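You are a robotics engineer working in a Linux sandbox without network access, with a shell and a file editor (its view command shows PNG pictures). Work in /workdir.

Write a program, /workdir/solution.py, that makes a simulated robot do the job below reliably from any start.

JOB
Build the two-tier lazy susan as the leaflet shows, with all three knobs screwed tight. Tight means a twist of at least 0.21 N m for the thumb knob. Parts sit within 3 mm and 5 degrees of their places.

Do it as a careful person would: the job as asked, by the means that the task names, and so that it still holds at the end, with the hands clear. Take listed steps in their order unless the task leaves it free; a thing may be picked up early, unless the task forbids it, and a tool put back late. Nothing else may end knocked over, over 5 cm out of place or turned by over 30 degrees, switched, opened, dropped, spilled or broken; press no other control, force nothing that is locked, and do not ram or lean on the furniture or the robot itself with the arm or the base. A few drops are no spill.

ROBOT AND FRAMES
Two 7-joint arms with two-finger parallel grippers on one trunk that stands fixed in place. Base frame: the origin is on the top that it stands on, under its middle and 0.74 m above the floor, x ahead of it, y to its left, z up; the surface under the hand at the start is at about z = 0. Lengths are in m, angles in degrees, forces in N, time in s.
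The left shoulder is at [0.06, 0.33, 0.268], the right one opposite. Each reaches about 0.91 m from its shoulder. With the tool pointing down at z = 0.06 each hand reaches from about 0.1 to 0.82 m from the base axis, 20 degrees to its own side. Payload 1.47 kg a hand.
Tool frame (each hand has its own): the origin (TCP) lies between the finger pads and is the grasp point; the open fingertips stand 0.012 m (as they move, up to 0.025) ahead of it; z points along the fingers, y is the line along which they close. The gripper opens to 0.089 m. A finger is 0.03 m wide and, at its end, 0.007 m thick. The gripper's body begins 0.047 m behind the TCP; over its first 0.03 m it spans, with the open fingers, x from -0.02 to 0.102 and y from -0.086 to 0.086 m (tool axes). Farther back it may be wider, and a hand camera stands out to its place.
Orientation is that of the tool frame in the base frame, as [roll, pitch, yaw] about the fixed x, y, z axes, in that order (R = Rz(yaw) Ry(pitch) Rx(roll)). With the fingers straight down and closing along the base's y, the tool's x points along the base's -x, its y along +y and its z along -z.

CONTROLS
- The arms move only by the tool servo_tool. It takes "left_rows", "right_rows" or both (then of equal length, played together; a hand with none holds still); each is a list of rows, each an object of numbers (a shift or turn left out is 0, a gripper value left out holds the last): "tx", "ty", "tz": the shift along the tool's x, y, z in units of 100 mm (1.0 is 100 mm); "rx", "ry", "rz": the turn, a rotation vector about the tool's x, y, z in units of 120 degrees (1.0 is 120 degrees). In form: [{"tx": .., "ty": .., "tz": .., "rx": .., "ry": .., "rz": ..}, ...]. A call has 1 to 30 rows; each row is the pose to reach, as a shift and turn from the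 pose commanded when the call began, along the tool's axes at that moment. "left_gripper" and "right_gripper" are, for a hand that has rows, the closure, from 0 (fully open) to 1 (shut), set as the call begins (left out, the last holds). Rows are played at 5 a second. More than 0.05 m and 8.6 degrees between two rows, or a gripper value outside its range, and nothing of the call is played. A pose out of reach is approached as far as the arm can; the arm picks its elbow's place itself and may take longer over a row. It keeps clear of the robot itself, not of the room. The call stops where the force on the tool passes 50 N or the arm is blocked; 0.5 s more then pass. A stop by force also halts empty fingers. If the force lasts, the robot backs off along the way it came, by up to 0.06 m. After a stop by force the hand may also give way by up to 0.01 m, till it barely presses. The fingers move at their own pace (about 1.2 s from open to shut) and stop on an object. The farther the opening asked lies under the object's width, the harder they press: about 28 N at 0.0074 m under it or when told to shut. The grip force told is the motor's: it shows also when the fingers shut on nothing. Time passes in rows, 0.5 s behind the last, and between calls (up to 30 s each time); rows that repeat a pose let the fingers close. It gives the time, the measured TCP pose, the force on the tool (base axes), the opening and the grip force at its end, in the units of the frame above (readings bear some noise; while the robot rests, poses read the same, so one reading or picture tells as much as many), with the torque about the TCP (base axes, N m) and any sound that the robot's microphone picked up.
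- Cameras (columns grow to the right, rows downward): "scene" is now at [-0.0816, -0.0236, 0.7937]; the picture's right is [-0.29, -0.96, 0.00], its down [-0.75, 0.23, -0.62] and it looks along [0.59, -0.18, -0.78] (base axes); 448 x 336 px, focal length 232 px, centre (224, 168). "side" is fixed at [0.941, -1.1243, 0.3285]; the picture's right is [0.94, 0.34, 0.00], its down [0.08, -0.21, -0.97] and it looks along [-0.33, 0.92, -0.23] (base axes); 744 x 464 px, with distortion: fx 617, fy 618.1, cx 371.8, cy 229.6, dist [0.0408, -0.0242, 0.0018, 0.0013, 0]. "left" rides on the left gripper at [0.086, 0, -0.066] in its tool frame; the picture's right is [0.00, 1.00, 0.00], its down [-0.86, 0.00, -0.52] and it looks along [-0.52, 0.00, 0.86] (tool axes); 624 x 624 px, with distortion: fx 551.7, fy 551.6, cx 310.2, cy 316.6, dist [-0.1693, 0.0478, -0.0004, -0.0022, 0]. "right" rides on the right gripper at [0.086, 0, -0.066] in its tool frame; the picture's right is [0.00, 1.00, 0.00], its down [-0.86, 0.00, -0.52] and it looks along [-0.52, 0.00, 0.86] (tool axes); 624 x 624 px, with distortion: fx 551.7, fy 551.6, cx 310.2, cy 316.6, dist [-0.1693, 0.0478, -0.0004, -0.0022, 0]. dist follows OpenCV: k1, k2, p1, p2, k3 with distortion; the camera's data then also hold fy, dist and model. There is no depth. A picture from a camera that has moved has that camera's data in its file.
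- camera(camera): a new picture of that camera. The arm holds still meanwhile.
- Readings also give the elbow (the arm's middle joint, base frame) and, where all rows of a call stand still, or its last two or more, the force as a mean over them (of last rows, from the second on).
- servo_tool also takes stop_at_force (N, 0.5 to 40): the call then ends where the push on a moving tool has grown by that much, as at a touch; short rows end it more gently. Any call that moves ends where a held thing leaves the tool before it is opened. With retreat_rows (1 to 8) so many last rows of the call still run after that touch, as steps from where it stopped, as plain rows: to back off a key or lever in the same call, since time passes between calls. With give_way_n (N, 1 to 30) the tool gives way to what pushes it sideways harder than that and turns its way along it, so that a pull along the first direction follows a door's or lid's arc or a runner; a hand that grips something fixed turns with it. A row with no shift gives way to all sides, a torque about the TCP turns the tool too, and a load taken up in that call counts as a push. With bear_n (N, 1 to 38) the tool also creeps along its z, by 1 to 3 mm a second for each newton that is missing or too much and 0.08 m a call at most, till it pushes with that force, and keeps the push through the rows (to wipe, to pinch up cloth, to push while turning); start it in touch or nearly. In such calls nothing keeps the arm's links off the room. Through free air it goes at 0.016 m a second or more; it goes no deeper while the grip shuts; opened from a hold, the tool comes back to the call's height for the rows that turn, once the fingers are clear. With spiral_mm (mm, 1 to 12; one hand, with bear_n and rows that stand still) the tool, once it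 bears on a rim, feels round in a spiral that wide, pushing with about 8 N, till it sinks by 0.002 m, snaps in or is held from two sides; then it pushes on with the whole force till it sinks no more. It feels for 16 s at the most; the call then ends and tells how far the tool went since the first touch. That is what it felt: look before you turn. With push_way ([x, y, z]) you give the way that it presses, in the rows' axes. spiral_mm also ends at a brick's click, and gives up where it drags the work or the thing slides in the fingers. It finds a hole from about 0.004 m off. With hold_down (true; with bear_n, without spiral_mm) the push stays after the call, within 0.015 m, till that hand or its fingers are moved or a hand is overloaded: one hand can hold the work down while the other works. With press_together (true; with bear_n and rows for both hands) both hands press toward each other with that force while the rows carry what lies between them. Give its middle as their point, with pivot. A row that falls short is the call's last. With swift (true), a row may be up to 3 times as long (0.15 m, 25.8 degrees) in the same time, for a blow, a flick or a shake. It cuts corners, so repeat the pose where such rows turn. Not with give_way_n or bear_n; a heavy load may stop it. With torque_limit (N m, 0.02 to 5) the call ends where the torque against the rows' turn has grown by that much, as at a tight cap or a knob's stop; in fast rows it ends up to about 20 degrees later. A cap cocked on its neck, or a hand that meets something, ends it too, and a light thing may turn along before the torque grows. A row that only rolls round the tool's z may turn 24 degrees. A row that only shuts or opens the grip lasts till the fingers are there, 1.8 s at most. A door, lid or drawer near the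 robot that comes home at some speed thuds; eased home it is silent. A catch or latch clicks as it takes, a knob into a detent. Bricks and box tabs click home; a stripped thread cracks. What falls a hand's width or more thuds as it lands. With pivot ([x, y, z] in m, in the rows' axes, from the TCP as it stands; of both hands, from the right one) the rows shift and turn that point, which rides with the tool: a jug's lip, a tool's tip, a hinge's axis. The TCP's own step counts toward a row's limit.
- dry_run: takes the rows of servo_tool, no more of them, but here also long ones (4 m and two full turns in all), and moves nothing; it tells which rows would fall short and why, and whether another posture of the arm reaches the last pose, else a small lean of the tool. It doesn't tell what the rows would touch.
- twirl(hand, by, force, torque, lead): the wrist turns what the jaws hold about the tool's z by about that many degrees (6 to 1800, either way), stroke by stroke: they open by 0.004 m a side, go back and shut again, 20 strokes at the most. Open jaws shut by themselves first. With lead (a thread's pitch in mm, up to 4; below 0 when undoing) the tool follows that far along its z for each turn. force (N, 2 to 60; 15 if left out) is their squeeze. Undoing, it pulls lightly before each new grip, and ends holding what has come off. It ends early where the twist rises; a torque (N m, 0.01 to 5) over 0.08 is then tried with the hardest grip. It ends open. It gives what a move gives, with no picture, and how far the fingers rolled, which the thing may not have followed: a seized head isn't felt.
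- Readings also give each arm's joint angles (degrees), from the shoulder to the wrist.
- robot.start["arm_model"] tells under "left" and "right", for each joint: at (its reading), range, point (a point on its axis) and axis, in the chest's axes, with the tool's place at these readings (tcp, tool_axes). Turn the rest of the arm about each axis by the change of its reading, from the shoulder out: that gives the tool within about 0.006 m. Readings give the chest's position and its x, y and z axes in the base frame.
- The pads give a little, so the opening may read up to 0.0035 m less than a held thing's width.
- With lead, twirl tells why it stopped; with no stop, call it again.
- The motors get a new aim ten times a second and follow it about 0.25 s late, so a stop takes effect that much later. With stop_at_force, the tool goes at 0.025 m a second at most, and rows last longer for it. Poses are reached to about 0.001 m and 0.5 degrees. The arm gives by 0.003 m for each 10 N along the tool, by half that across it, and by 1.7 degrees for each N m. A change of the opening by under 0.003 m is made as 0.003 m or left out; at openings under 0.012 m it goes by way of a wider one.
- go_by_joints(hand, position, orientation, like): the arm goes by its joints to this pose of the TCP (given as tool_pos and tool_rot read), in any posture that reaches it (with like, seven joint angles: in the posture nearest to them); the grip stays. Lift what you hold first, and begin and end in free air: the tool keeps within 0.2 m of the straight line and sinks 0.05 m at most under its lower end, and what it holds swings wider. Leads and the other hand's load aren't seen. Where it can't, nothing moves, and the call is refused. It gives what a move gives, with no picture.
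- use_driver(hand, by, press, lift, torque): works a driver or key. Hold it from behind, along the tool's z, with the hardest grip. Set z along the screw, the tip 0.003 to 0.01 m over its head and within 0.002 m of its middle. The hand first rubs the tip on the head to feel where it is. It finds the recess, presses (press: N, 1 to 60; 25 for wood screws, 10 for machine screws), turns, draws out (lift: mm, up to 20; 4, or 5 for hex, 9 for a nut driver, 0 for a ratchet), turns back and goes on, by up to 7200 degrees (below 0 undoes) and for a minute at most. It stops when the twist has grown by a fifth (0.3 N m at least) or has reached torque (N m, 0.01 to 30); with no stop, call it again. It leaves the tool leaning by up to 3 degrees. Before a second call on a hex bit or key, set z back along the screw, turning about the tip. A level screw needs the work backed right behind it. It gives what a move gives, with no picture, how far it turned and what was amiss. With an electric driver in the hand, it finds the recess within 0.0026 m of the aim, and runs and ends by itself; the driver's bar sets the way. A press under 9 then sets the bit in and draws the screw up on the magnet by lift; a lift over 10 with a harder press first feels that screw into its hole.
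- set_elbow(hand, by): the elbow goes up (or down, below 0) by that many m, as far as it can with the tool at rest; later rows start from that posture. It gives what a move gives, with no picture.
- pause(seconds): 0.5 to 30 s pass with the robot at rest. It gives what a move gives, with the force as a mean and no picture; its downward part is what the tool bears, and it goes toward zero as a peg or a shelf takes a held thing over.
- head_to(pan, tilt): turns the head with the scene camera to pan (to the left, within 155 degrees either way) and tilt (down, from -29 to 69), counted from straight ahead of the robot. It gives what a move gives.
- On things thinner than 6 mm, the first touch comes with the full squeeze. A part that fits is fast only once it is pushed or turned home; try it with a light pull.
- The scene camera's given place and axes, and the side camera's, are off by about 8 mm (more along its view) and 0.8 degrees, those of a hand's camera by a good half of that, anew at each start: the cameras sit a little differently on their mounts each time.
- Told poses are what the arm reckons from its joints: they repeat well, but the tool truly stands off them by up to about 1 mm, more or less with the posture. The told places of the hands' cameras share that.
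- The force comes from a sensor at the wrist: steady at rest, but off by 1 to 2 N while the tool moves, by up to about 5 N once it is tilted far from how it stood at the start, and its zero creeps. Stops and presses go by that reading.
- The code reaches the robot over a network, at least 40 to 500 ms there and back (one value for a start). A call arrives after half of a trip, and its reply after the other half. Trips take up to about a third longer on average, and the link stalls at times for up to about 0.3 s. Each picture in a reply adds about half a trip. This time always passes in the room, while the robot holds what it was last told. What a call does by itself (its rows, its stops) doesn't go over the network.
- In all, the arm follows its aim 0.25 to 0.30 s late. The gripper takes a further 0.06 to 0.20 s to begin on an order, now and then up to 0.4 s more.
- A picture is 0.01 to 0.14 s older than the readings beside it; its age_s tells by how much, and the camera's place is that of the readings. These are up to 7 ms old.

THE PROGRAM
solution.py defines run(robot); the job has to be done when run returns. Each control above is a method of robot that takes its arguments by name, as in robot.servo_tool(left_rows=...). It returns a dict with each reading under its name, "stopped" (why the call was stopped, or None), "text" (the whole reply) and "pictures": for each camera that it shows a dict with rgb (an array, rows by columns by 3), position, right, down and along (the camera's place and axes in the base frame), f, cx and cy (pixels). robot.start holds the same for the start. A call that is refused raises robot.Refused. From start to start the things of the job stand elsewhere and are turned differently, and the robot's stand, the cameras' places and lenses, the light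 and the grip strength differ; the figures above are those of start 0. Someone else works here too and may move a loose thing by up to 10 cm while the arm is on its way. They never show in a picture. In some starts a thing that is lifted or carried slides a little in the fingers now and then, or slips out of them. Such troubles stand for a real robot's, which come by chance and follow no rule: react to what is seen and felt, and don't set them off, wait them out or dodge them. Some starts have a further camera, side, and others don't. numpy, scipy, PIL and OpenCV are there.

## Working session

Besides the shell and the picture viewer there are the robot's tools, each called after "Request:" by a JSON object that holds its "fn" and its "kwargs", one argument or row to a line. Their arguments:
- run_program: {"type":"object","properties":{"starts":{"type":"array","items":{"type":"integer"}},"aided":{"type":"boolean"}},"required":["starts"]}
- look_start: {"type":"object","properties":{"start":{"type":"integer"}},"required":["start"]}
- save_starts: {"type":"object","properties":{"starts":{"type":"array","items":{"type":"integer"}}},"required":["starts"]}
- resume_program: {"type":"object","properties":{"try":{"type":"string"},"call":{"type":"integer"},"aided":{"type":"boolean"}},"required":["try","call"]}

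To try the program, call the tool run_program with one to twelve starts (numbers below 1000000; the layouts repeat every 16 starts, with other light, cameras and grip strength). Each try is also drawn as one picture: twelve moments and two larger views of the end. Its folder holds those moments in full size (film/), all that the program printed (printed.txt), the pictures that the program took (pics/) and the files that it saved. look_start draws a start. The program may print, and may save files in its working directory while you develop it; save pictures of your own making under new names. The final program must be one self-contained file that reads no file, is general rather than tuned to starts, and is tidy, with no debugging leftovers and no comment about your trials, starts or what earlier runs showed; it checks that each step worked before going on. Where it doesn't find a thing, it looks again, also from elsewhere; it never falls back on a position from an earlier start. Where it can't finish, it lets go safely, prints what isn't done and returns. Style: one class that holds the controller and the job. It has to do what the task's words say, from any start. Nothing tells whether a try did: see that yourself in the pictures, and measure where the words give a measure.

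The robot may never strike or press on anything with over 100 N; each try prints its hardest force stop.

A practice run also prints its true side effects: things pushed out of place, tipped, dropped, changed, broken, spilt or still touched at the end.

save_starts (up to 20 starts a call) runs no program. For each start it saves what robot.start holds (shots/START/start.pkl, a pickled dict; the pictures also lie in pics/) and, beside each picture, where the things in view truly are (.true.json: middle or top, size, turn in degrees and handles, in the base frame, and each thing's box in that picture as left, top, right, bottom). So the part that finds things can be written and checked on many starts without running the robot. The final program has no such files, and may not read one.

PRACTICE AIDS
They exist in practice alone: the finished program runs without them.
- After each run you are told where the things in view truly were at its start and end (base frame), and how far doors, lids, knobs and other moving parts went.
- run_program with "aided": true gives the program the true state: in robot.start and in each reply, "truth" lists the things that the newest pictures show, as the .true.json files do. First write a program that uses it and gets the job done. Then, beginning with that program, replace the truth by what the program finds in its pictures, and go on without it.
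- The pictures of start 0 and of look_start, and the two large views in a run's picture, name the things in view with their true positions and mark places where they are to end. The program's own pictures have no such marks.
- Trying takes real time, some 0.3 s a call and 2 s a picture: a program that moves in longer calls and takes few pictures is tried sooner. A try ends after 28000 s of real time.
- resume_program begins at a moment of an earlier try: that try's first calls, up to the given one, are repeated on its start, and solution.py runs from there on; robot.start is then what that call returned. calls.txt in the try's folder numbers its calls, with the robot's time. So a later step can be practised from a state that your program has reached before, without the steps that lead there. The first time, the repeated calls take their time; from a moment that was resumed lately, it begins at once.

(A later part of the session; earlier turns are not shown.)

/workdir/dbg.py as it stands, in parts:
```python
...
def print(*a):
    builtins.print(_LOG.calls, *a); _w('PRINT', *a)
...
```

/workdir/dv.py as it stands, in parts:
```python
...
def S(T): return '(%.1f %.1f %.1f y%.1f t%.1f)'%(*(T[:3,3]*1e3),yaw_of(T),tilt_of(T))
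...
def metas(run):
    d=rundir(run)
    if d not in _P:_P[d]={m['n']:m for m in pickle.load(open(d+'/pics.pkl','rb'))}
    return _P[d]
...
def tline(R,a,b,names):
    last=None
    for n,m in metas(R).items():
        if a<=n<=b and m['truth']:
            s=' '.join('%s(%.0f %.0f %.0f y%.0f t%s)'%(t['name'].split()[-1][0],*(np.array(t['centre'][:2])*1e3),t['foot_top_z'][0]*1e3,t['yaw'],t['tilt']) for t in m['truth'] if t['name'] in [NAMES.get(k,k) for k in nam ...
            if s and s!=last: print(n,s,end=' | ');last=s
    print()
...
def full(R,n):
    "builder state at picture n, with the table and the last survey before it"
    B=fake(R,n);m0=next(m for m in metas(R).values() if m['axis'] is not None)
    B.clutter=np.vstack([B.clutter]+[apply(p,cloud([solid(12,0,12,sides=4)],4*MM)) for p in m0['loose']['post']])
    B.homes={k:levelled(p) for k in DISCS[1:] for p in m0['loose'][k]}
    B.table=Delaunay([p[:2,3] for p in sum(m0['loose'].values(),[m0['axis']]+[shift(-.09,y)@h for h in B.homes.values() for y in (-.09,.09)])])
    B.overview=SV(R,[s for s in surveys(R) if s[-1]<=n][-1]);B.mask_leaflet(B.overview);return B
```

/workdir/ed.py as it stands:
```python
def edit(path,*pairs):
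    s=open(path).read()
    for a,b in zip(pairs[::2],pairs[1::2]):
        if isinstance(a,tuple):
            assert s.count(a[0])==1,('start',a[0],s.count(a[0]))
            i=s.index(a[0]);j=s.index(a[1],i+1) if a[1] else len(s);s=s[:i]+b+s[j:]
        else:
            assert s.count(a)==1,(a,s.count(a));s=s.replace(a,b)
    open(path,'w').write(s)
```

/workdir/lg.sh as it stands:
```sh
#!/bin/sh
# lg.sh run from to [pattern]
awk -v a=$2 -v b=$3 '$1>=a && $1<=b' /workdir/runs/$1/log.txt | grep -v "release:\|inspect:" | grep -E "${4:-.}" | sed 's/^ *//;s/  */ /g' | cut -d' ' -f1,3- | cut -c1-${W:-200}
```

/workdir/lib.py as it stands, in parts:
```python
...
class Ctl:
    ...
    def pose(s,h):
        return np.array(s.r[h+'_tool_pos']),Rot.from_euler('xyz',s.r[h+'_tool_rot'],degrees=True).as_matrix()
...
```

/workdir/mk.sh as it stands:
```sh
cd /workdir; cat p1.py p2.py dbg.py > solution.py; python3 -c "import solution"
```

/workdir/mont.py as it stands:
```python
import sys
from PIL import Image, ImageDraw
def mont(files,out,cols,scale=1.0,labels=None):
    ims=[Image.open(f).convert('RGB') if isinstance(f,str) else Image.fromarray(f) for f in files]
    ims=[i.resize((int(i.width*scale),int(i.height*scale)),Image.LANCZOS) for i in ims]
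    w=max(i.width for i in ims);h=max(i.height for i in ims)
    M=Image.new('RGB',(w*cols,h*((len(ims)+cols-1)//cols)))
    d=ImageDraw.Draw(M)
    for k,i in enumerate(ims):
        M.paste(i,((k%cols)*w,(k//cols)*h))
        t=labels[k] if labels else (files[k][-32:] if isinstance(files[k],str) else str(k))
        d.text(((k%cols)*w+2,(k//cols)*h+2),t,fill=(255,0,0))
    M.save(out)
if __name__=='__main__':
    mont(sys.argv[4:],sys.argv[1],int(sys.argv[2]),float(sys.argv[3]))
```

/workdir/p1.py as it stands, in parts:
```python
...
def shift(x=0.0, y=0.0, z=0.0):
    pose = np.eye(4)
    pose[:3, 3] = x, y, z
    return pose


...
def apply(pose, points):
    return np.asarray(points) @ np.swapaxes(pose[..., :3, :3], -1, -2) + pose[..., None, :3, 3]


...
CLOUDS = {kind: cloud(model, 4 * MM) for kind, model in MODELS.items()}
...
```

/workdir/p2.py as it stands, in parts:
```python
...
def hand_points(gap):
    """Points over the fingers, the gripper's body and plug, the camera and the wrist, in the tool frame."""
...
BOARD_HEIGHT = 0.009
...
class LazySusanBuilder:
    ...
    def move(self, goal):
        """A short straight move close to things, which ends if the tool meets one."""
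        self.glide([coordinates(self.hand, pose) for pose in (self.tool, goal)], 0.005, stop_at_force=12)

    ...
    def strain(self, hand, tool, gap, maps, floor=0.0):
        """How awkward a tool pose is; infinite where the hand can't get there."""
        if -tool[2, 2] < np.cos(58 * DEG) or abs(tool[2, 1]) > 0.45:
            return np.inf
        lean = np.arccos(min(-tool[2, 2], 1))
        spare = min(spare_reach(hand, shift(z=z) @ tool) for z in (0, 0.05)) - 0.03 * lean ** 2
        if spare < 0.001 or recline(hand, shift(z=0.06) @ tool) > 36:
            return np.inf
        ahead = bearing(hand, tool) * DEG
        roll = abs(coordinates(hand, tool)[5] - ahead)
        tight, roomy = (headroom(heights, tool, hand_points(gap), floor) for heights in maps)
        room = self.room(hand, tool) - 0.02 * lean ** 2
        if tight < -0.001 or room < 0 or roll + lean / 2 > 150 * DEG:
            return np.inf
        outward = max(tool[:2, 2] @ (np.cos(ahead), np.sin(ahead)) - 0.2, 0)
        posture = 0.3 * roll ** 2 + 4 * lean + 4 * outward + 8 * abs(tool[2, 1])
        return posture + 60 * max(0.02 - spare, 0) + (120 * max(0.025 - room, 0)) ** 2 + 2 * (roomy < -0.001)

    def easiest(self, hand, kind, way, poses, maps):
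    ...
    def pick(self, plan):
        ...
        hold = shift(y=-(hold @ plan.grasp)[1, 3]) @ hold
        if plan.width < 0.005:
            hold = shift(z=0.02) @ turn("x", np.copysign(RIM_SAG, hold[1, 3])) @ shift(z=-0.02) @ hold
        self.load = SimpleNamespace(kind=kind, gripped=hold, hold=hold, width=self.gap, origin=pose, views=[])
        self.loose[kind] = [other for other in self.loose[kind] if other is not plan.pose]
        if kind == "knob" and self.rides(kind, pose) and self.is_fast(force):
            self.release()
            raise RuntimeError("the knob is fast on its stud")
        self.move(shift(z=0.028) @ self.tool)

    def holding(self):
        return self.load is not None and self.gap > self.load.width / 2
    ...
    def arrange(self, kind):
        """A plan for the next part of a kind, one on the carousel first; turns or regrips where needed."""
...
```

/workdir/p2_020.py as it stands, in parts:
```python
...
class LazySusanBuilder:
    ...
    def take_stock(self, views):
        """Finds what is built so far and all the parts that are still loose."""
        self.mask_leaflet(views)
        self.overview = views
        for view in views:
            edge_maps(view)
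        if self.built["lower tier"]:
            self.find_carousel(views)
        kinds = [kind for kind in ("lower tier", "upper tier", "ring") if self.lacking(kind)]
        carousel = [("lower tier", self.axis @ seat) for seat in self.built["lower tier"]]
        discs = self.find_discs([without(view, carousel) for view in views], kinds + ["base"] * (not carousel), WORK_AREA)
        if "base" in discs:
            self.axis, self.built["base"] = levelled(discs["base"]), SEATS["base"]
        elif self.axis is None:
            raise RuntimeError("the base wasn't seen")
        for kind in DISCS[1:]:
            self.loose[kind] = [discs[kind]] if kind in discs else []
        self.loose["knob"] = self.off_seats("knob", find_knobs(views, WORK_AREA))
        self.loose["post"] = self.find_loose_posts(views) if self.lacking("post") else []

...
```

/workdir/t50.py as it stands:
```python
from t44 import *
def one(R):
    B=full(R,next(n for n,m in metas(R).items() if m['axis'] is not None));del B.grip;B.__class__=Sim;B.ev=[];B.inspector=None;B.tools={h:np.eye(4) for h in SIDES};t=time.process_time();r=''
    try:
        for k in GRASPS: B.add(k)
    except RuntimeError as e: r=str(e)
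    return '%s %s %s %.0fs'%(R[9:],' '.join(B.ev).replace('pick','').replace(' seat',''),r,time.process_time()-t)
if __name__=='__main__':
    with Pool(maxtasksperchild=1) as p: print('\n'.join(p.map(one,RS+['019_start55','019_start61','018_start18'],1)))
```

Request:
{"fn": "run_program", "kwargs": {
  "starts": [69,72,73,74,75,76],
  "aided": true
}}

```text
start 69: the program ran to its end; ended at 1223 s after 480 calls; force stops 0; side effects: none; picture: runs/021_start69/film.png
truly, at the start (base frame, m): lazy susan base middle [0.624, -0.041, 0.021], turned -81.0 degrees; ball ring middle [0.647, 0.14, 0.014], turned 93.0 degrees; lower tier middle [0.545, -0.404, 0.021], turned -157.0 degrees; square post middle [0.694, -0.216, 0.066], turned 92.0 degrees; square post middle [0.701, -0.28, 0.066], turned 92.0 degrees; square post middle [0.703, -0.345, 0.066], turned 92.0 degrees; upper tier middle [0.512, 0.26, 0.017], turned 58.0 degrees; thumb knob middle [0.689, 0.275, 0.024], turned 166.0 degrees; thumb knob middle [0.689, 0.335, 0.024], turned 120.0 degrees; thumb knob middle [0.477, 0.096, 0.024], turned -92.0 degrees; small yellow t-shirt middle [0.352, 0.511, 0.032], its own corners (two of the hem, then the upper outer ends) [[0.431, 0.515, 0.001], [0.359, 0.507, 0.001], [0.303, 0.609, 0.001], [0.407, 0.434, 0.001]], the middle of its top edge [0.268, 0.534, 0.005], 21% lying open; lazy susan leaflet middle [0.258, -0.118, 0.133], turned 90.0 degrees; lower tier board middle [0.593, -0.329, 0.011], turned 92.0 degrees
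truly, at the end (base frame, m): lazy susan base middle [0.624, -0.041, 0.021], turned -81.0 degrees; ball ring middle [0.624, -0.043, 0.017], turned 79.0 degrees; lower tier middle [0.613, -0.01, 0.043], turned -95.0 degrees; square post middle [0.564, -0.05, 0.095], turned 148.0 degrees; square post middle [0.573, 0.059, 0.067], turned 115.0 degrees; square post middle [0.481, -0.151, 0.057], turned 0.0 degrees; upper tier middle [0.512, 0.26, 0.017], turned 58.0 degrees; thumb knob middle [0.689, 0.275, 0.024], turned 166.0 degrees; thumb knob middle [0.689, 0.335, 0.024], turned 120.0 degrees; thumb knob middle [0.477, 0.096, 0.024], turned -92.0 degrees; small yellow t-shirt middle [0.352, 0.511, 0.032], its own corners (two of the hem, then the upper outer ends) [[0.431, 0.515, 0.001], [0.359, 0.507, 0.001], [0.303, 0.609, 0.001], [0.407, 0.434, 0.001]], the middle of its top edge [0.268, 0.534, 0.005], 21% lying open; lower tier board middle [0.593, -0.329, 0.011], turned 92.0 degrees; upper tier board middle [0.557, 0.22, 0.005], turned 93.0 degrees
146 Setback: STAGED post at 96 mm
276 Setback: the lower tier isn't where it was
313 Setback: the lower tier isn't where it was
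346 Setback: the lower tier isn't where it was
377 Setback: the lower tier isn't where it was
412 Setback: the lower tier isn't where it was
443 Setback: the lower tier isn't where it was
476 Setback: the lower tier isn't where it was
480 Not done: fit each post; fit each upper tier; fit each knob; tighten knob 1; tighten knob 2; tighten knob 3; check the knobs

start 72: the program ran to its end; ended at 1953 s after 868 calls; force stops 0; side effects: none; picture: runs/021_start72/film.png
truly, at the start (base frame, m): lazy susan base middle [0.434, 0.021, 0.021], turned 60.0 degrees; ball ring middle [0.56, 0.225, 0.014], turned 90.0 degrees; lower tier middle [0.338, -0.34, 0.021], turned -45.0 degrees; square post middle [0.576, -0.171, 0.066], turned 88.0 degrees; square post middle [0.579, -0.236, 0.066], turned 88.0 degrees; square post middle [0.577, -0.301, 0.066], turned 88.0 degrees; upper tier middle [0.432, 0.353, 0.017], turned 55.0 degrees; thumb knob middle [0.605, 0.317, 0.024], turned -149.0 degrees; thumb knob middle [0.613, 0.449, 0.024], turned -25.0 degrees; thumb knob middle [0.391, 0.188, 0.024], turned -10.0 degrees; upper tier board middle [0.475, 0.31, 0.005], turned 90.0 degrees; lower tier board middle [0.467, -0.277, 0.011], turned 88.0 degrees; lazy susan leaflet middle [0.205, 0.02, 0.133], turned 90.0 degrees
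truly, at the end (base frame, m): lazy susan base middle [0.434, 0.021, 0.021], turned 60.0 degrees; ball ring middle [0.434, 0.021, 0.017], turned 75.0 degrees; lower tier middle [0.434, 0.022, 0.034], turned 15.0 degrees; square post middle [0.418, 0.087, 0.083], turned 105.0 degrees; square post middle [0.387, -0.024, 0.083], turned 135.0 degrees; square post middle [0.498, 0.006, 0.083], turned 75.0 degrees; upper tier middle [0.437, 0.026, 0.139], turned 15.0 degrees; thumb knob middle [0.469, 0.096, 0.139], turned -175.0 degrees; thumb knob middle [0.613, 0.449, 0.024], turned -25.0 degrees; thumb knob middle [0.39, 0.188, 0.024], turned -5.0 degrees; upper tier board middle [0.475, 0.31, 0.005], turned 90.0 degrees; lower tier board middle [0.467, -0.277, 0.011], turned 88.0 degrees; small yellow t-shirt middle [0.252, 0.611, 0.032], its own corners (two of the hem, then the upper outer ends) [[0.331, 0.615, 0.001], [0.259, 0.607, 0.001], [0.203, 0.709, 0.001], [0.307, 0.534, 0.001]], the middle of its top edge [0.168, 0.634, 0.005], 21% lying open
83 Setback: STAGED ring at 119 mm
124 Setback: the fingers didn't close on the ring
166 Setback: the fingers met something above the ring
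267 Setback: STAGED post at 90 mm
382 Setback: the post isn't where it was
420 Setback: the post isn't where it was
543 Setback: STAGED upper tier at 180 mm
633 Setback: STAGED knob at 88 mm
668 Setback: the upper tier isn't where it was
699 Setback: the upper tier isn't where it was
732 Setback: the upper tier isn't where it was
765 Setback: the upper tier isn't where it was
798 Setback: the upper tier isn't where it was
829 Setback: the upper tier isn't where it was
864 Setback: the upper tier isn't where it was
868 Not done: fit each knob; tighten knob 1; tighten knob 2; tighten knob 3; check the knobs

start 73: the program ran to its end; ended at 2274 s after 964 calls; force stops 0; side effects: none; picture: runs/021_start73/film.png
truly, at the start (base frame, m): lazy susan base middle [0.539, -0.042, 0.021], turned -75.0 degrees; ball ring middle [0.627, 0.193, 0.014], turned 101.0 degrees; lower tier middle [0.501, -0.367, 0.021], turned 119.0 degrees; square post middle [0.625, -0.215, 0.066], turned 99.0 degrees; square post middle [0.64, -0.278, 0.066], turned 99.0 degrees; square post middle [0.651, -0.343, 0.066], turned 99.0 degrees; upper tier middle [0.477, 0.294, 0.017], turned 66.0 degrees; thumb knob middle [0.633, 0.316, 0.024], turned -79.0 degrees; thumb knob middle [0.679, 0.38, 0.015], turned 66.0 degrees; thumb knob middle [0.519, 0.144, 0.024], turned -79.0 degrees; upper tier board middle [0.527, 0.26, 0.005], turned 101.0 degrees; lazy susan leaflet middle [0.21, -0.05, 0.133], turned 92.0 degrees
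truly, at the end (base frame, m): lazy susan base middle [0.539, -0.042, 0.021], turned -75.0 degrees; ball ring middle [0.54, -0.042, 0.017], turned 77.0 degrees; lower tier middle [0.539, -0.042, 0.034], turned 98.0 degrees; square post middle [0.474, -0.052, 0.083], turned 96.0 degrees; square post middle [0.58, -0.094, 0.083], turned 126.0 degrees; square post middle [0.563, 0.019, 0.084], turned 156.0 degrees; upper tier middle [0.538, -0.044, 0.134], turned -141.0 degrees; thumb knob middle [0.473, -0.053, 0.145], turned -153.0 degrees; thumb knob middle [0.563, 0.018, 0.146], turned 14.0 degrees; thumb knob middle [0.579, -0.095, 0.145], turned -150.0 degrees; lower tier board middle [0.539, -0.341, 0.011], turned 99.0 degrees; small yellow t-shirt middle [0.302, 0.561, 0.032], its own corners (two of the hem, then the upper outer ends) [[0.381, 0.565, 0.001], [0.309, 0.557, 0.001], [0.253, 0.659, 0.001], [0.357, 0.484, 0.001]], the middle of its top edge [0.218, 0.584, 0.005], 21% lying open; upper tier board middle [0.527, 0.26, 0.005], turned 101.0 degrees
85 Setback: STAGED ring at 59 mm
131 Setback: a move was cut short: stopped in row 6 (right hand): the held thing left the tool; the commanded pose is now the measured one
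217 Setback: STAGED lower tier at 22 mm
340 Setback: STAGED post at 90 mm
454 Setback: STAGED upper tier at 16 mm
596 Setback: the knob isn't where it was
645 Setback: STAGED knob at 30 mm
676 Setback: no loose knob was seen
964 The lazy susan is built.

start 74: the program ran to its end; ended at 1930 s after 864 calls; force stops 0; side effects: none; picture: runs/021_start74/film.png
truly, at the start (base frame, m): lazy susan base middle [0.497, -0.088, 0.021], turned 178.0 degrees; ball ring middle [0.61, 0.075, 0.014], turned 90.0 degrees; lower tier middle [0.42, -0.476, 0.021], turned 75.0 degrees; square post middle [0.649, -0.323, 0.066], turned 86.0 degrees; square post middle [0.65, -0.388, 0.066], turned 86.0 degrees; square post middle [0.646, -0.453, 0.066], turned 86.0 degrees; upper tier middle [0.415, 0.207, 0.017], turned -2.0 degrees; thumb knob middle [0.64, 0.195, 0.024], turned -90.0 degrees; thumb knob middle [0.635, 0.26, 0.024], turned -90.0 degrees; thumb knob middle [0.613, -0.077, 0.015], turned -38.0 degrees; upper tier board middle [0.525, 0.16, 0.005], turned 90.0 degrees; lazy susan leaflet middle [0.254, -0.132, 0.133], turned 91.0 degrees; lower tier board middle [0.537, -0.426, 0.011], turned 86.0 degrees
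truly, at the end (base frame, m): lazy susan base middle [0.497, -0.088, 0.021], turned 178.0 degrees; ball ring middle [0.498, -0.087, 0.017], turned 29.0 degrees; lower tier middle [0.497, -0.089, 0.034], turned 167.0 degrees; square post middle [0.561, -0.069, 0.083], turned 106.0 degrees; square post middle [0.45, -0.042, 0.083], turned 137.0 degrees; square post middle [0.482, -0.152, 0.083], turned 77.0 degrees; upper tier middle [0.499, -0.084, 0.139], turned 46.0 degrees; thumb knob middle [0.519, -0.011, 0.138], turned 11.0 degrees; thumb knob middle [0.451, -0.04, 0.151], turned -132.0 degrees; thumb knob middle [0.562, -0.068, 0.151], turned 42.0 degrees; lower tier board middle [0.537, -0.426, 0.011], turned 86.0 degrees; small yellow t-shirt middle [0.302, 0.461, 0.032], its own corners (two of the hem, then the upper outer ends) [[0.381, 0.465, 0.001], [0.309, 0.457, 0.001], [0.253, 0.559, 0.001], [0.357, 0.384, 0.001]], the middle of its top edge [0.218, 0.484, 0.005], 21% lying open
85 Setback: STAGED ring at 78 mm
258 Setback: STAGED post at 88 mm
422 Setback: STAGED upper tier at 20 mm
631 Setback: STAGED knob at 88 mm
662 Setback: the upper tier isn't where it was
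697 Setback: the upper tier isn't where it was
730 Setback: the upper tier isn't where it was
761 Setback: the upper tier isn't where it was
796 Setback: the upper tier isn't where it was
827 Setback: the upper tier isn't where it was
860 Setback: the upper tier isn't where it was
864 Not done: fit each knob; tighten knob 1; tighten knob 2; tighten knob 3; check the knobs

start 75: the program ran to its end; ended at 1961 s after 928 calls; force stops 0; side effects: none; picture: runs/021_start75/film.png
truly, at the start (base frame, m): lazy susan base middle [0.565, -0.089, 0.021], turned 94.0 degrees; ball ring middle [0.653, 0.073, 0.014], turned 89.0 degrees; lower tier middle [0.59, -0.439, 0.021], turned 3.0 degrees; square post middle [0.712, -0.288, 0.066], turned 91.0 degrees; square post middle [0.718, -0.353, 0.066], turned 91.0 degrees; square post middle [0.719, -0.418, 0.066], turned 91.0 degrees; upper tier middle [0.472, 0.238, 0.017], turned -103.0 degrees; thumb knob middle [0.685, 0.193, 0.024], turned -91.0 degrees; thumb knob middle [0.633, 0.285, 0.024], turned -74.0 degrees; thumb knob middle [0.538, 0.047, 0.024], turned -91.0 degrees; lazy susan leaflet middle [0.261, -0.198, 0.133], turned 101.0 degrees; upper tier board middle [0.569, 0.159, 0.005], turned 89.0 degrees; lower tier board middle [0.608, -0.4, 0.011], turned 91.0 degrees
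truly, at the end (base frame, m): lazy susan base middle [0.565, -0.089, 0.021], turned 94.0 degrees; ball ring middle [0.566, -0.089, 0.017], turned 139.0 degrees; lower tier middle [0.565, -0.089, 0.034], turned 71.0 degrees; square post middle [0.578, -0.154, 0.083], turned 98.0 degrees; square post middle [0.615, -0.046, 0.083], turned 129.0 degrees; square post middle [0.503, -0.068, 0.083], turned -112.0 degrees; upper tier middle [0.566, -0.089, 0.134], turned -168.0 degrees; thumb knob middle [0.503, -0.068, 0.145], turned -144.0 degrees; thumb knob middle [0.615, -0.046, 0.145], turned -127.0 degrees; thumb knob middle [0.578, -0.154, 0.145], turned -143.0 degrees; lower tier board middle [0.608, -0.4, 0.011], turned 91.0 degrees; small yellow t-shirt middle [0.352, 0.461, 0.032], its own corners (two of the hem, then the upper outer ends) [[0.431, 0.465, 0.001], [0.359, 0.457, 0.001], [0.303, 0.559, 0.001], [0.407, 0.384, 0.001]], the middle of its top edge [0.268, 0.484, 0.005], 21% lying open
83 Setback: STAGED ring at 62 mm
217 Setback: STAGED post at 90 mm
291 Setback: the post isn't where it was
423 Setback: STAGED upper tier at 166 mm
534 Setback: no loose knob was seen
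572 Setback: the knob isn't where it was
628 Setback: STAGED knob at 30 mm
659 Setback: no loose knob was seen
928 The lazy susan is built.

start 76: the program ran to its end; ended at 2134 s after 939 calls; force stops 0; side effects: none; picture: runs/021_start76/film.png
truly, at the start (base frame, m): lazy susan base middle [0.469, 0.034, 0.021], turned 105.0 degrees; ball ring middle [0.606, 0.219, 0.014], turned 78.0 degrees; lower tier middle [0.437, -0.306, 0.021], turned -175.0 degrees; square post middle [0.589, -0.145, 0.066], turned 87.0 degrees; square post middle [0.591, -0.21, 0.066], turned 87.0 degrees; square post middle [0.588, -0.275, 0.066], turned 87.0 degrees; upper tier middle [0.418, 0.403, 0.017], turned -88.0 degrees; thumb knob middle [0.59, 0.345, 0.024], turned -90.0 degrees; thumb knob middle [0.559, 0.411, 0.024], turned -126.0 degrees; thumb knob middle [0.418, 0.176, 0.024], turned 125.0 degrees; lower tier board middle [0.479, -0.25, 0.011], turned 87.0 degrees; lazy susan leaflet middle [0.188, 0.046, 0.133], turned 97.0 degrees; upper tier board middle [0.475, 0.31, 0.005], turned 90.0 degrees
truly, at the end (base frame, m): lazy susan base middle [0.469, 0.034, 0.021], turned 105.0 degrees; ball ring middle [0.469, 0.034, 0.017], turned 60.0 degrees; lower tier middle [0.469, 0.033, 0.034], turned -121.0 degrees; square post middle [0.47, 0.099, 0.083], turned 179.0 degrees; square post middle [0.525, 0.0, 0.083], turned 149.0 degrees; square post middle [0.41, 0.002, 0.083], turned 119.0 degrees; upper tier middle [0.468, 0.034, 0.134], turned -121.0 degrees; thumb knob middle [0.494, 0.115, 0.156], turned -138.0 degrees; thumb knob middle [0.47, 0.099, 0.151], turned -172.0 degrees; thumb knob middle [0.41, 0.002, 0.151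], turned 94.0 degrees; upper tier board middle [0.475, 0.31, 0.005], turned 90.0 degrees; lower tier board middle [0.479, -0.25, 0.011], turned 87.0 degrees; small yellow t-shirt middle [0.252, 0.611, 0.032], its own corners (two of the hem, then the upper outer ends) [[0.331, 0.615, 0.001], [0.259, 0.607, 0.001], [0.203, 0.709, 0.001], [0.307, 0.534, 0.001]], the middle of its top edge [0.168, 0.634, 0.005], 21% lying open
85 Setback: STAGED ring at 43 mm
158 Setback: STAGED lower tier at 59 mm
303 Setback: STAGED post at 88 mm
426 Setback: the post can't be brought to its place
678 Setback: STAGED knob at 88 mm
741 Setback: no loose knob was seen
772 Setback: no loose knob was seen
805 Setback: no loose knob was seen
836 Setback: no loose knob was seen
869 Setback: no loose knob was seen
900 Setback: no loose knob was seen
935 Setback: no loose knob was seen
939 Not done: fit each knob; tighten knob 1; tighten knob 2; tighten knob 3; check the knobs
```

```bash
cd /workdir
W=260 ./lg.sh 021_start69 146 280 "pick:|PRINT|regrip|turn_c|set_aside|put_down|inspect|lower_load|EXTRA|seat_load" ; awk '$1>=255 && $1<=272' runs/021_start69/moves.txt | cut -c1-250
```

```text
146 PRINT Setback: STAGED post at 96 mm
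177 inspect => None axis (624.2 -42.5 1.4 y-0.9 t0.0) built [] 
184 inspect => None axis (624.4 -40.9 0.3 y-0.4 t0.0) built [] 
184 pick: Plan[0.0 right post at (701.6 -279.8 9.8 y1.1 t0.0) tool (701.6 -279.8 105.7 y1.1 t180.0) -> (591.7 16.5 26.3 y29.6 t0.0) tool (591.7 16.5 122.2 y29.6 t180.0)]
198 seat_load: (591.7 16.5 26.3 y29.6 t0.0)
205 lower_load (591.9 16.2 26.3 y29.6 t0.0) 0.023 => True 
212 inspect => None axis (624.5 -41.1 0.4 y-0.2 t0.0) built [(-33.0 57.2 26.0 y120.0 t0.0)] 
212 pick: Plan[0.1 right post at (694.6 -214.6 9.9 y1.4 t0.0) tool (694.6 -214.6 105.8 y1.4 t180.0) -> (591.3 -98.1 26.4 y59.8 t0.0) tool (591.3 -98.1 122.3 y59.8 t180.0)]
226 seat_load: (591.3 -98.1 26.4 y59.8 t0.0)
233 lower_load (591.1 -98.2 26.4 y59.8 t0.0) 0.023 => True 
240 inspect => None axis (624.8 -40.7 0.4 y0.5 t0.0) built [(-33.0 57.2 26.0 y120.0 t0.0) (-33.0 -57.2 26.0 y-120.0 t0.0)] 
240 regrip: post (610.8 -122.1 14.1 y-53.0 t89.2)
240 set_aside: post (610.8 -122.1 14.1 y-53.0 t89.2) (500.0 -122.1 0.0 y0.0 t0.0)
240 pick: Plan[8.9 right post at (610.8 -122.1 14.1 y-53.0 t89.2) tool (549.8 -197.9 37.5 y55.5 t128.7) -> (480.0 -150.0 9.0 y-90.0 t0.0) tool (480.0 -127.9 106.6 y90.0 t142.0)]
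256 put_down: (480.0 -150.0 9.0 y-90.0 t0.0)
262 pick: Plan[0.9 right post at (480.1 -149.6 0.1 y-90.2 t0.2) tool (480.0 -149.4 96.0 y-0.2 t179.8) -> (690.8 -40.2 26.4 y-89.5 t0.0) tool (690.8 -40.2 122.3 y0.5 t180.0)]
274 seat_load: (690.8 -40.2 26.4 y-89.5 t0.0)
276 PRINT Setback: the lower tier isn't where it was
276 put_down: (480.0 -150.1 9.0 y-90.1 t0.1)
 256  628.7 servo r n9 {'at_force': 12} pos [0.5511, -0.198, 0.0671] rot [173.1, -45.4, 59.0] F [0.1, 0.2, -1.2] M [-0.09, 0.04, -0.03] gap 0.012 gf 26.2 j [-24, 19, 35, 134, 104, 19, -148]  
 257  634.4 servo r n24  pos [0.4795, -0.1273, 0.135] rot [-179.7, 38.2, 89.8] F [-0.4, 0.3, -0.5] M [-0.04, -0.04, 0.05] gap 0.012 gf 25.7 j [-3, 36, 53, 101, -49, 95, -24]  
 258  640.8 servo r n29 {'at_force': 3.5} pos [0.4801, -0.1274, 0.0978] rot [-179.7, 38.3, 89.8] F [-0.5, 0.1, 0.4] M [-0.07, -0.05, 0.05] gap 0.012 gf 26.2 j [-3, 40, 52, 102, -52, 92, -21] stopped in row 28 (right hand): the force on the tool chang
 259  642.1 servo r n1 {'_gripper': 0.74} pos [0.4801, -0.1274, 0.0977] rot [-179.7, 38.3, 89.8] F [-0.4, 0.3, -0.1] M [-0.04, -0.05, 0.05] gap 0.0228 gf 0.0 j [-3, 40, 52, 102, -52, 92, -21]  
 260  646.0 servo r n15 {'at_force': 12} pos [0.4797, -0.1278, 0.1576] rot [-179.7, 38.3, 89.8] F [-0.5, 0.3, -0.2] M [-0.04, -0.06, 0.05] gap 0.0228 gf 0.0 j [-4, 34, 54, 100, -48, 97, -26]  
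 261  650.1 servo r n16  pos [0.5201, -0.1089, 0.3199] rot [179.9, -0.2, 25.7] F [-0.2, 0.3, 0.0] M [-0.04, -0.05, -0.01] gap 0.0228 gf 0.0 j [-28, 11, 59, 95, -9, 80, 7]  
 262  652.3 go_by r n0  pos [0.5192, -0.1085, 0.3205] rot [-180.0, 0.2, 25.6] F [0.0, 0.3, 0.0] M [-0.05, -0.01, 0.0] gap 0.0228 gf 0.2 j [24, 6, 1, 94, 0, 80, 0]  
 263  653.9 servo r n1 {'_gripper': 0.32} pos [0.5192, -0.1085, 0.3204] rot [179.9, 0.2, 25.6] F [0.0, 0.3, -0.1] M [-0.04, 0.0, -0.01] gap 0.0601 gf 0.2 j [24, 6, 2, 94, 0, 80, 0]  
 264  656.6 servo r n9  pos [0.4847, -0.142, 0.1607] rot [-180.0, -5.3, 59.9] F [-0.1, 0.2, 0.2] M [-0.04, -0.03, -0.01] gap 0.0601 gf 0.0 j [22, 1, 1, 129, 4, 46, -40]  
 266  660.8 servo r n14  pos [0.4788, -0.1525, 0.1518] rot [-180.0, 0.1, 0.0] F [0.1, 0.3, 0.1] M [-0.05, 0.01, 0.0] gap 0.0601 gf 0.1 j [22, 3, 1, 127, 0, 50, 23]  
 268  663.0 servo r n4 {'at_force': 12} pos [0.4797, -0.151, 0.1542] rot [179.5, -0.3, 0.1] F [-0.2, 0.3, 0.0] M [-0.06, -0.03, -0.01] gap 0.0601 gf 0.1 j [22, 3, 1, 127, -1, 51, 24]  
 269  664.6 servo r n1 {'_gripper': 0.68} pos [0.4797, -0.1511, 0.1541] rot [179.5, -0.3, -0.4] F [-0.2, 0.3, 0.0] M [-0.04, -0.04, -0.01] gap 0.028 gf 0.1 j [22, 3, 1, 127, -1, 51, 24]  
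 270  666.4 pause r n0 {'seconds': 1} pos [0.4797, -0.1511, 0.1541] rot [179.5, -0.3, -0.4] F [-0.2, 0.3, 0.1] M [-0.05, -0.03, -0.01] gap 0.028 gf 0.0 j [22, 3, 1, 127, -1, 51, 24]  
 271  671.2 servo r n20 {'at_force': 5} pos [0.4799, -0.1508, 0.0967] rot [179.5, -0.3, -0.4] F [-0.2, 0.2, 0.1] M [-0.04, -0.04, 0.0] gap 0.028 gf 0.0 j [22, 9, 1, 130, -1, 41, 25]  
 272  672.8 servo r n1 {'_gripper': 1.0} pos [0.4799, -0.1508, 0.097] rot [179.5, -0.3, -0.4] F [-0.1, 0.5, 0.4] M [-0.02, -0.03, 0.0] gap 0.012 gf 25.9 j [22, 9, 1, 130, -1, 41, 25]  
```

```bash
cd /workdir; awk '$1>=241 && $1<=254' runs/021_start69/moves.txt | cut -c1-230; awk '$1>=274 && $1<=276' runs/021_start69/moves.txt | cut -c1-230; python3 -c "
from dv import *
tline('021_start69',238,280,['lower tier','post'])
for n,m in metas('021_start69').items():
    if 240<=n<=276: print(n,len(m['built']['post']),end='; ')"
```

```text
 241  602.9 servo r n12  pos [0.5371, -0.1506, 0.3199] rot [179.9, 0.0, 20.4] F [-0.1, 0.3, 0.1] M [-0.05, -0.02, 0.0] gap 0.0888 gf 0.0 j [31, 6, -11, 95, 1, 79, -1]  
 242  604.2 go_by r n0  pos [0.5373, -0.1507, 0.3199] rot [179.9, 0.0, 20.4] F [-0.1, 0.2, 0.1] M [-0.03, -0.01, -0.01] gap 0.0888 gf 0.1 j [21, 6, -1, 95, 0, 79, 0]  
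 243  605.8 servo r n1 {'_gripper': 0.32} pos [0.5374, -0.1498, 0.3198] rot [179.9, 0.0, 20.9] F [-0.2, 0.2, 0.1] M [-0.05, -0.02, 0.0] gap 0.0601 gf 0.0 j [22, 6, -1, 95, 0, 79, 0]  
 244  608.4 servo r n9  pos [0.5833, -0.168, 0.139] rot [-180.0, -5.0, -10.0] F [-0.1, 0.4, 0.1] M [-0.05, -0.01, -0.01] gap 0.0601 gf 0.0 j [22, 17, -4, 111, -2, 47, 29]  
 246  613.2 servo r n17  pos [0.5448, -0.1999, 0.0591] rot [171.8, -51.2, 57.7] F [0.1, 0.3, 0.2] M [-0.04, 0.03, -0.03] gap 0.0601 gf 0.1 j [-26, 20, 34, 136, 117, 26, -163]  
 248  615.6 servo r n5  pos [0.5493, -0.1983, 0.0678] rot [172.7, -46.2, 58.8] F [-0.2, 0.2, 0.2] M [-0.04, 0.0, -0.04] gap 0.0601 gf 0.0 j [-25, 19, 36, 134, 106, 20, -151]  
 250  617.7 servo r n4 {'at_force': 12} pos [0.5505, -0.1975, 0.0667] rot [173.1, -45.6, 59.0] F [0.0, 0.0, 0.2] M [-0.02, 0.01, -0.01] gap 0.0601 gf 0.0 j [-25, 19, 36, 134, 104, 19, -149]  
 251  619.4 servo r n1 {'_gripper': 0.68} pos [0.5504, -0.1975, 0.0667] rot [173.1, -45.5, 59.0] F [0.0, 0.0, 0.2] M [-0.02, 0.01, -0.02] gap 0.028 gf 0.1 j [-25, 19, 36, 134, 104, 19, -149]  
 252  621.2 pause r n0 {'seconds': 1} pos [0.5504, -0.1975, 0.0667] rot [173.1, -45.5, 59.0] F [0.1, -0.1, 0.3] M [-0.02, 0.02, 0.0] gap 0.028 gf 0.0 j [-25, 19, 36, 134, 104, 19, -149]  
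 253  624.0 servo r n10 {'at_force': 5} pos [0.5508, -0.198, 0.0394] rot [173.1, -45.5, 59.1] F [-0.1, 0.1, 0.2] M [-0.03, 0.02, -0.01] gap 0.028 gf 0.1 j [-23, 24, 34, 132, 110, 19, -157]  
 254  625.6 servo r n1 {'_gripper': 1.0} pos [0.551, -0.198, 0.0395] rot [173.1, -45.6, 59.0] F [0.1, 0.2, 0.3] M [-0.06, 0.01, -0.02] gap 0.012 gf 25.9 j [-23, 24, 34, 132, 110, 19, -157]  
 274  675.9 servo r n9 {'at_force': 12} pos [0.4793, -0.1511, 0.1244] rot [179.5, -0.3, -0.4] F [0.0, 0.1, -0.5] M [-0.03, -0.01, -0.01] gap 0.012 gf 26.4 j [22, 6, 1, 129, -1, 46, 24]  
 275  680.7 servo r n20  pos [0.6913, -0.0393, 0.1749] rot [179.5, -0.3, 0.1] F [-0.1, 0.5, 0.2] M [-0.06, -0.03, 0.0] gap 0.012 gf 26.1 j [25, 54, -1, 44, 0, 81, 25]  
238 t(625 -41 22 y-90 t0) p(592 -99 26 y150 t0) p(591 15 26 y121 t0) p(575 -168 0 y-36 t84) | 255 t(625 -41 22 y-90 t0) p(592 -99 26 y150 t0) p(591 15 26 y121 t0) p(575 -168 0 y-36 t83) | 265 t(613 -10 -14 y-95 t20) p(564 -50 39 y148 t23) p(573 59 12 y116 t22) p(479 -151 0 y0 t0) | 276 t(614 -10 -11 y-96 t20) p(570 -44 45 y147 t23) p(580 63 11 y116 t22) p(691 -40 78 y0 t0) | 
240 1; 245 2; 247 2; 249 2; 255 2; 265 2; 267 2; 273 2; 276 2; 
```

```bash
cd /workdir; python3 - <<'E'
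from ed import edit
edit('p2.py',
'''        self.move(shift(z=0.028) @ self.tool)

    def holding''','''        if self.built["lower tier"]:
            self.draw_out(apply(pose, CLOUDS[kind]) - self.axis[:3, 3])
        self.move(shift(z=0.028) @ self.tool)

    def draw_out(self, points):
        """Slides the gripped part, given by its points from the carousel's axis, out from under the lower tier."""
        radii = np.where(points[:, 2] < 0.02, norm(points[:, :2], axis=1), np.inf)
        if radii.min() < 0.1:
            self.move(shift(*points[radii.argmin(), :2] * (0.106 / radii.min() - 1), 0.001) @ self.tool)

    def holding''')
E
sh mk.sh; W=250 ./lg.sh 021_start76 303 560 "pick:|PRINT|regrip|turn_c"; W=250 ./lg.sh 021_start72 83 200 "pick:|PRINT|refit.*ring"; awk '($1>=121 && $1<=124) || ($1>=164 && $1<=166)' runs/021_start72/moves.txt | cut -c1-200
```

```text
303 PRINT Setback: STAGED post at 88 mm
334 regrip: post (509.6 -30.3 33.9 y-45.4 t93.8)
334 pick: Plan[0.0 left post at (411.2 67.3 27.7 y149.2 t0.0) tool (411.2 67.3 123.6 y-30.8 t180.0) -> (540.0 330.0 9.0 y-180.0 t0.0) tool (540.0 330.0 104.9 y-0.0 t180.0)]
356 regrip: post (509.6 -30.3 33.9 y-45.4 t93.8)
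356 pick: Plan[0.1 left post at (525.5 65.6 27.7 y29.2 t0.0) tool (525.5 65.6 123.6 y-60.8 t180.0) -> (540.0 270.0 9.0 y90.0 t0.0) tool (540.0 270.0 104.9 y0.0 t180.0)]
374 regrip: post (509.6 -30.3 33.9 y-45.4 t93.8)
374 turn_carousel: 70
383 regrip: post (542.0 50.9 33.9 y24.6 t93.8)
383 turn_carousel: 70
392 regrip: post (476.8 109.1 33.9 y94.6 t93.8)
392 turn_carousel: 70
399 regrip: post (399.8 67.7 33.9 y164.6 t93.8)
399 turn_carousel: 70
408 regrip: post (412.4 -18.7 33.9 y-125.4 t93.8)
408 turn_carousel: 70
417 regrip: post (497.9 -36.5 33.9 y-55.4 t93.8)
417 turn_carousel: 70
426 PRINT Setback: the post can't be brought to its place
457 regrip: post (543.9 38.3 29.0 y126.8 t90.1)
457 pick: Plan[4.3 right post at (543.9 38.3 29.0 y126.8 t90.1) tool (473.3 -20.7 50.8 y39.4 t178.0) -> (480.0 -123.3 15.0 y-89.5 t90.0) tool (480.0 -215.3 36.9 y90.0 t180.0)]
482 pick: Plan[0.0 left post at (539.0 330.4 12.1 y2.1 t0.0) tool (539.0 330.4 108.0 y2.1 t180.0) -> (524.5 -1.5 27.7 y-31.7 t0.0) tool (524.5 -1.5 123.6 y-31.7 t180.0)]
512 pick: Plan[0.0 left post at (540.6 270.6 10.7 y-1.8 t0.0) tool (540.6 270.6 106.6 y-1.8 t180.0) -> (409.8 2.3 27.5 y-61.9 t0.0) tool (409.8 2.3 123.5 y-61.9 t180.0)]
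542 regrip: post (480.6 -123.2 14.6 y59.0 t90.2)
542 pick: Plan[7.4 right post at (480.6 -123.2 14.6 y59.0 t90.2) tool (479.9 -220.9 36.4 y89.8 t127.8) -> (510.0 -150.0 9.0 y-180.0 t0.0) tool (532.1 -150.0 106.6 y-0.0 t142.0)]
83 PRINT Setback: STAGED ring at 119 mm
114 refit [v112 v114] ring (434.1 20.9 12.9 y0.0 t0.0) 0.009 => None T<521.0 110.0 -2.0 y74.0 t6> 
114 pick: Plan[0.5 right ring at (521.6 110.3 6.3 y-0.1 t5.2) tool (490.5 144.8 33.1 y45.0 t174.8) -> (434.1 20.9 15.9 y0.0 t0.0) tool (401.5 53.4 43.4 y45.0 t180.0)]
117 refit [v117] ring (521.6 110.3 6.3 y-0.1 t5.2) => (521.3 109.1 7.0 y-0.2 t5.9) T<521.0 110.0 -2.0 y74.0 t6> 
117 refit [v117] ring (521.3 109.1 7.0 y-0.2 t5.9) => (521.3 109.1 7.0 y-0.2 t5.9) T<521.0 110.0 -2.0 y74.0 t6> 
119 refit [v117 v119] ring (521.3 109.1 7.0 y-0.2 t5.9) => (521.1 109.3 6.7 y-0.2 t6.2) T<521.0 110.0 -2.0 y74.0 t6> 
119 refit [v119] ring (521.1 109.3 6.7 y-0.2 t6.2) => (521.2 109.5 6.9 y-0.2 t6.0) T<521.0 110.0 -2.0 y74.0 t6> 
124 PRINT Setback: the fingers didn't close on the ring
155 refit [v153 v155] ring (434.0 21.7 10.0 y0.0 t0.0) 0.009 => None T<521.0 109.0 -2.0 y75.0 t6> 
157 pick: Plan[0.8 left ring at (521.7 109.7 5.8 y-0.1 t4.4) tool (499.9 151.2 31.7 y29.9 t175.6) -> (434.0 22.2 14.5 y-60.0 t0.0) tool (457.0 62.1 42.0 y-30.0 t180.0)]
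160 refit [v160] ring (521.7 109.7 5.8 y-0.1 t4.4) => (521.3 109.9 5.6 y-0.2 t5.9) T<521.0 109.0 -2.0 y75.0 t6> 
160 refit [v160] ring (521.3 109.9 5.6 y-0.2 t5.9) => (521.3 109.9 5.6 y-0.2 t6.0) T<521.0 109.0 -2.0 y75.0 t6> 
162 refit [v160 v162] ring (521.3 109.9 5.6 y-0.2 t5.9) => (521.2 109.9 5.7 y-0.2 t5.9) T<521.0 109.0 -2.0 y75.0 t6> 
162 refit [v162] ring (521.2 109.9 5.7 y-0.2 t5.9) => (521.2 109.9 5.7 y-0.2 t5.9) T<521.0 109.0 -2.0 y75.0 t6> 
166 PRINT Setback: the fingers met something above the ring
197 refit [v195 v197] ring (433.9 21.1 12.8 y0.0 t0.0) 0.009 => None T<521.0 109.0 -2.0 y75.0 t6> 
197 pick: Plan[0.4 right ring at (521.4 109.5 5.3 y-0.1 t5.8) tool (490.7 144.1 32.5 y45.0 t174.2) -> (433.9 21.1 15.8 y0.0 t0.0) tool (401.4 53.6 43.3 y45.0 t180.0)]
200 refit [v200] ring (521.4 109.5 5.3 y-0.1 t5.8) => (521.8 108.9 6.9 y-0.1 t5.9) T<521.0 109.0 -2.0 y75.0 t6> 
200 refit [v200] ring (521.8 108.9 6.9 y-0.1 t5.9) => (521.8 108.9 7.0 y-0.1 t5.9) T<521.0 109.0 -2.0 y75.0 t6> 
 121  309.4 servo r n1 {'_gripper': 0.62} pos [0.4905, 0.145, 0.0607] rot [179.3, 6.6, 45.0] F [0.6, -0.8, -0.6] M [0.1, 0.08, 0.01] gap 0.034 gf 0.0 j [31, 53, 27, 69, -23, 70, 14]  
 122  311.1 pause r n0 {'seconds': 1} pos [0.4905, 0.145, 0.0607] rot [179.3, 6.6, 45.0] F [0.5, -0.7, -0.7] M [0.09, 0.07, 0.01] gap 0.034 gf 0.1 j [31, 53, 27, 69, -23, 70, 14]  
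 123  314.2 servo r n10 {'at_force': 5} pos [0.4903, 0.1448, 0.0355] rot [179.3, 6.6, 45.0] F [0.3, -1.0, 0.2] M [0.1, 0.08, 0.0] gap 0.034 gf 0.1 j [31, 55, 26, 70, -24, 67, 15] stopped in row 10 (ri
 124  315.8 servo r n1 {'_gripper': 1.0} pos [0.4905, 0.1452, 0.0369] rot [179.3, 6.4, 45.0] F [0.4, -0.2, 2.6] M [0.08, -0.01, 0.01] gap 0.0 gf 17.8 j [31, 55, 26, 70, -24, 67, 15]  
 164  408.7 servo l n1 {'_gripper': 0.62} pos [0.5008, 0.1509, 0.0593] rot [177.9, 5.8, 30.1] F [0.3, 0.0, 0.1] M [0.0, 0.04, 0.01] gap 0.034 gf 0.0 j [71, 29, -54, 122, 40, 49, 22]  
 165  410.4 pause l n0 {'seconds': 1} pos [0.5008, 0.1509, 0.0593] rot [177.9, 5.8, 30.1] F [0.1, 0.0, 0.2] M [0.0, 0.02, 0.01] gap 0.034 gf 0.0 j [71, 29, -54, 122, 40, 49, 22]  
 166  413.3 servo l n10 {'at_force': 5} pos [0.5006, 0.1503, 0.0358] rot [178.0, 5.8, 30.1] F [0.0, 0.0, 0.9] M [0.03, 0.01, 0.01] gap 0.034 gf 0.1 j [69, 32, -50, 122, 43, 47, 20] stopped in row 10 (
```

```bash
cd /workdir; python3 - <<'E'
from ed import edit
edit('p2.py',
'''        return posture + 60 * max(0.02 - spare, 0) + (120 * max(0.025 - room, 0)) ** 2 + 2 * (roomy < -0.001)
''','''        sunk = max(BOARD_HEIGHT + 0.002 - apply(tool, hand_points(gap))[:, 2].min(), 0)
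        cramped = (120 * max(0.025 - room, 0)) ** 2 + 2 * (roomy < -0.001) + 250 * sunk
        return posture + 60 * max(0.02 - spare, 0) + cramped
''')
E
sh mk.sh; export OMP_NUM_THREADS=1 OPENBLAS_NUM_THREADS=1; timeout 400 python3 t50.py | tr '\n' '|'; python3 -c "
from t44 import *
B=full('021_start72',117);del B.grip;B.__class__=Sim;B.ev=[];p=B.arrange('ring');print(S(p.pose),S(p.pose@p.grasp),p.cost,p.hand)"; cp p1.py p1_022.py; cp p2.py p2_022.py
```

```text
29 l r r r r l l l l down90 l down0 l  10s|38 l r r r r l l l l  2s|39 l r r r r r l l l down90 l down90 l down0 l  23s|32 l r r r r r r l l  2s|36 l r r r r l l l l  2s|63 l r r r r r r l l  2s|50 l l down0 r r r r l l l l  3s|60 l r r r r l l l r  2s|51 l r r r r r l l l  2s|17 l l l r l l l l l  2s|26 r r down0 r r r r r r l l  4s|37 l r r r r r r l l  2s|24 l r r r r l l l r  2s|9 l r r r r r r l l  2s|11 l l down0 r r r r r r l l  4s|14 l r r r r l l l l  2s|55 l r r r r r l l l down90 l down0 l  13s|61 l r r r r l l l l down90 l down0 l  11s|18 l l down0 r r r r l l l l  4s|(521.6 110.3 6.3 y-0.1 t5.2) (555.6 79.8 34.2 y45.0 t174.8) 1.1479336983394668 right
```

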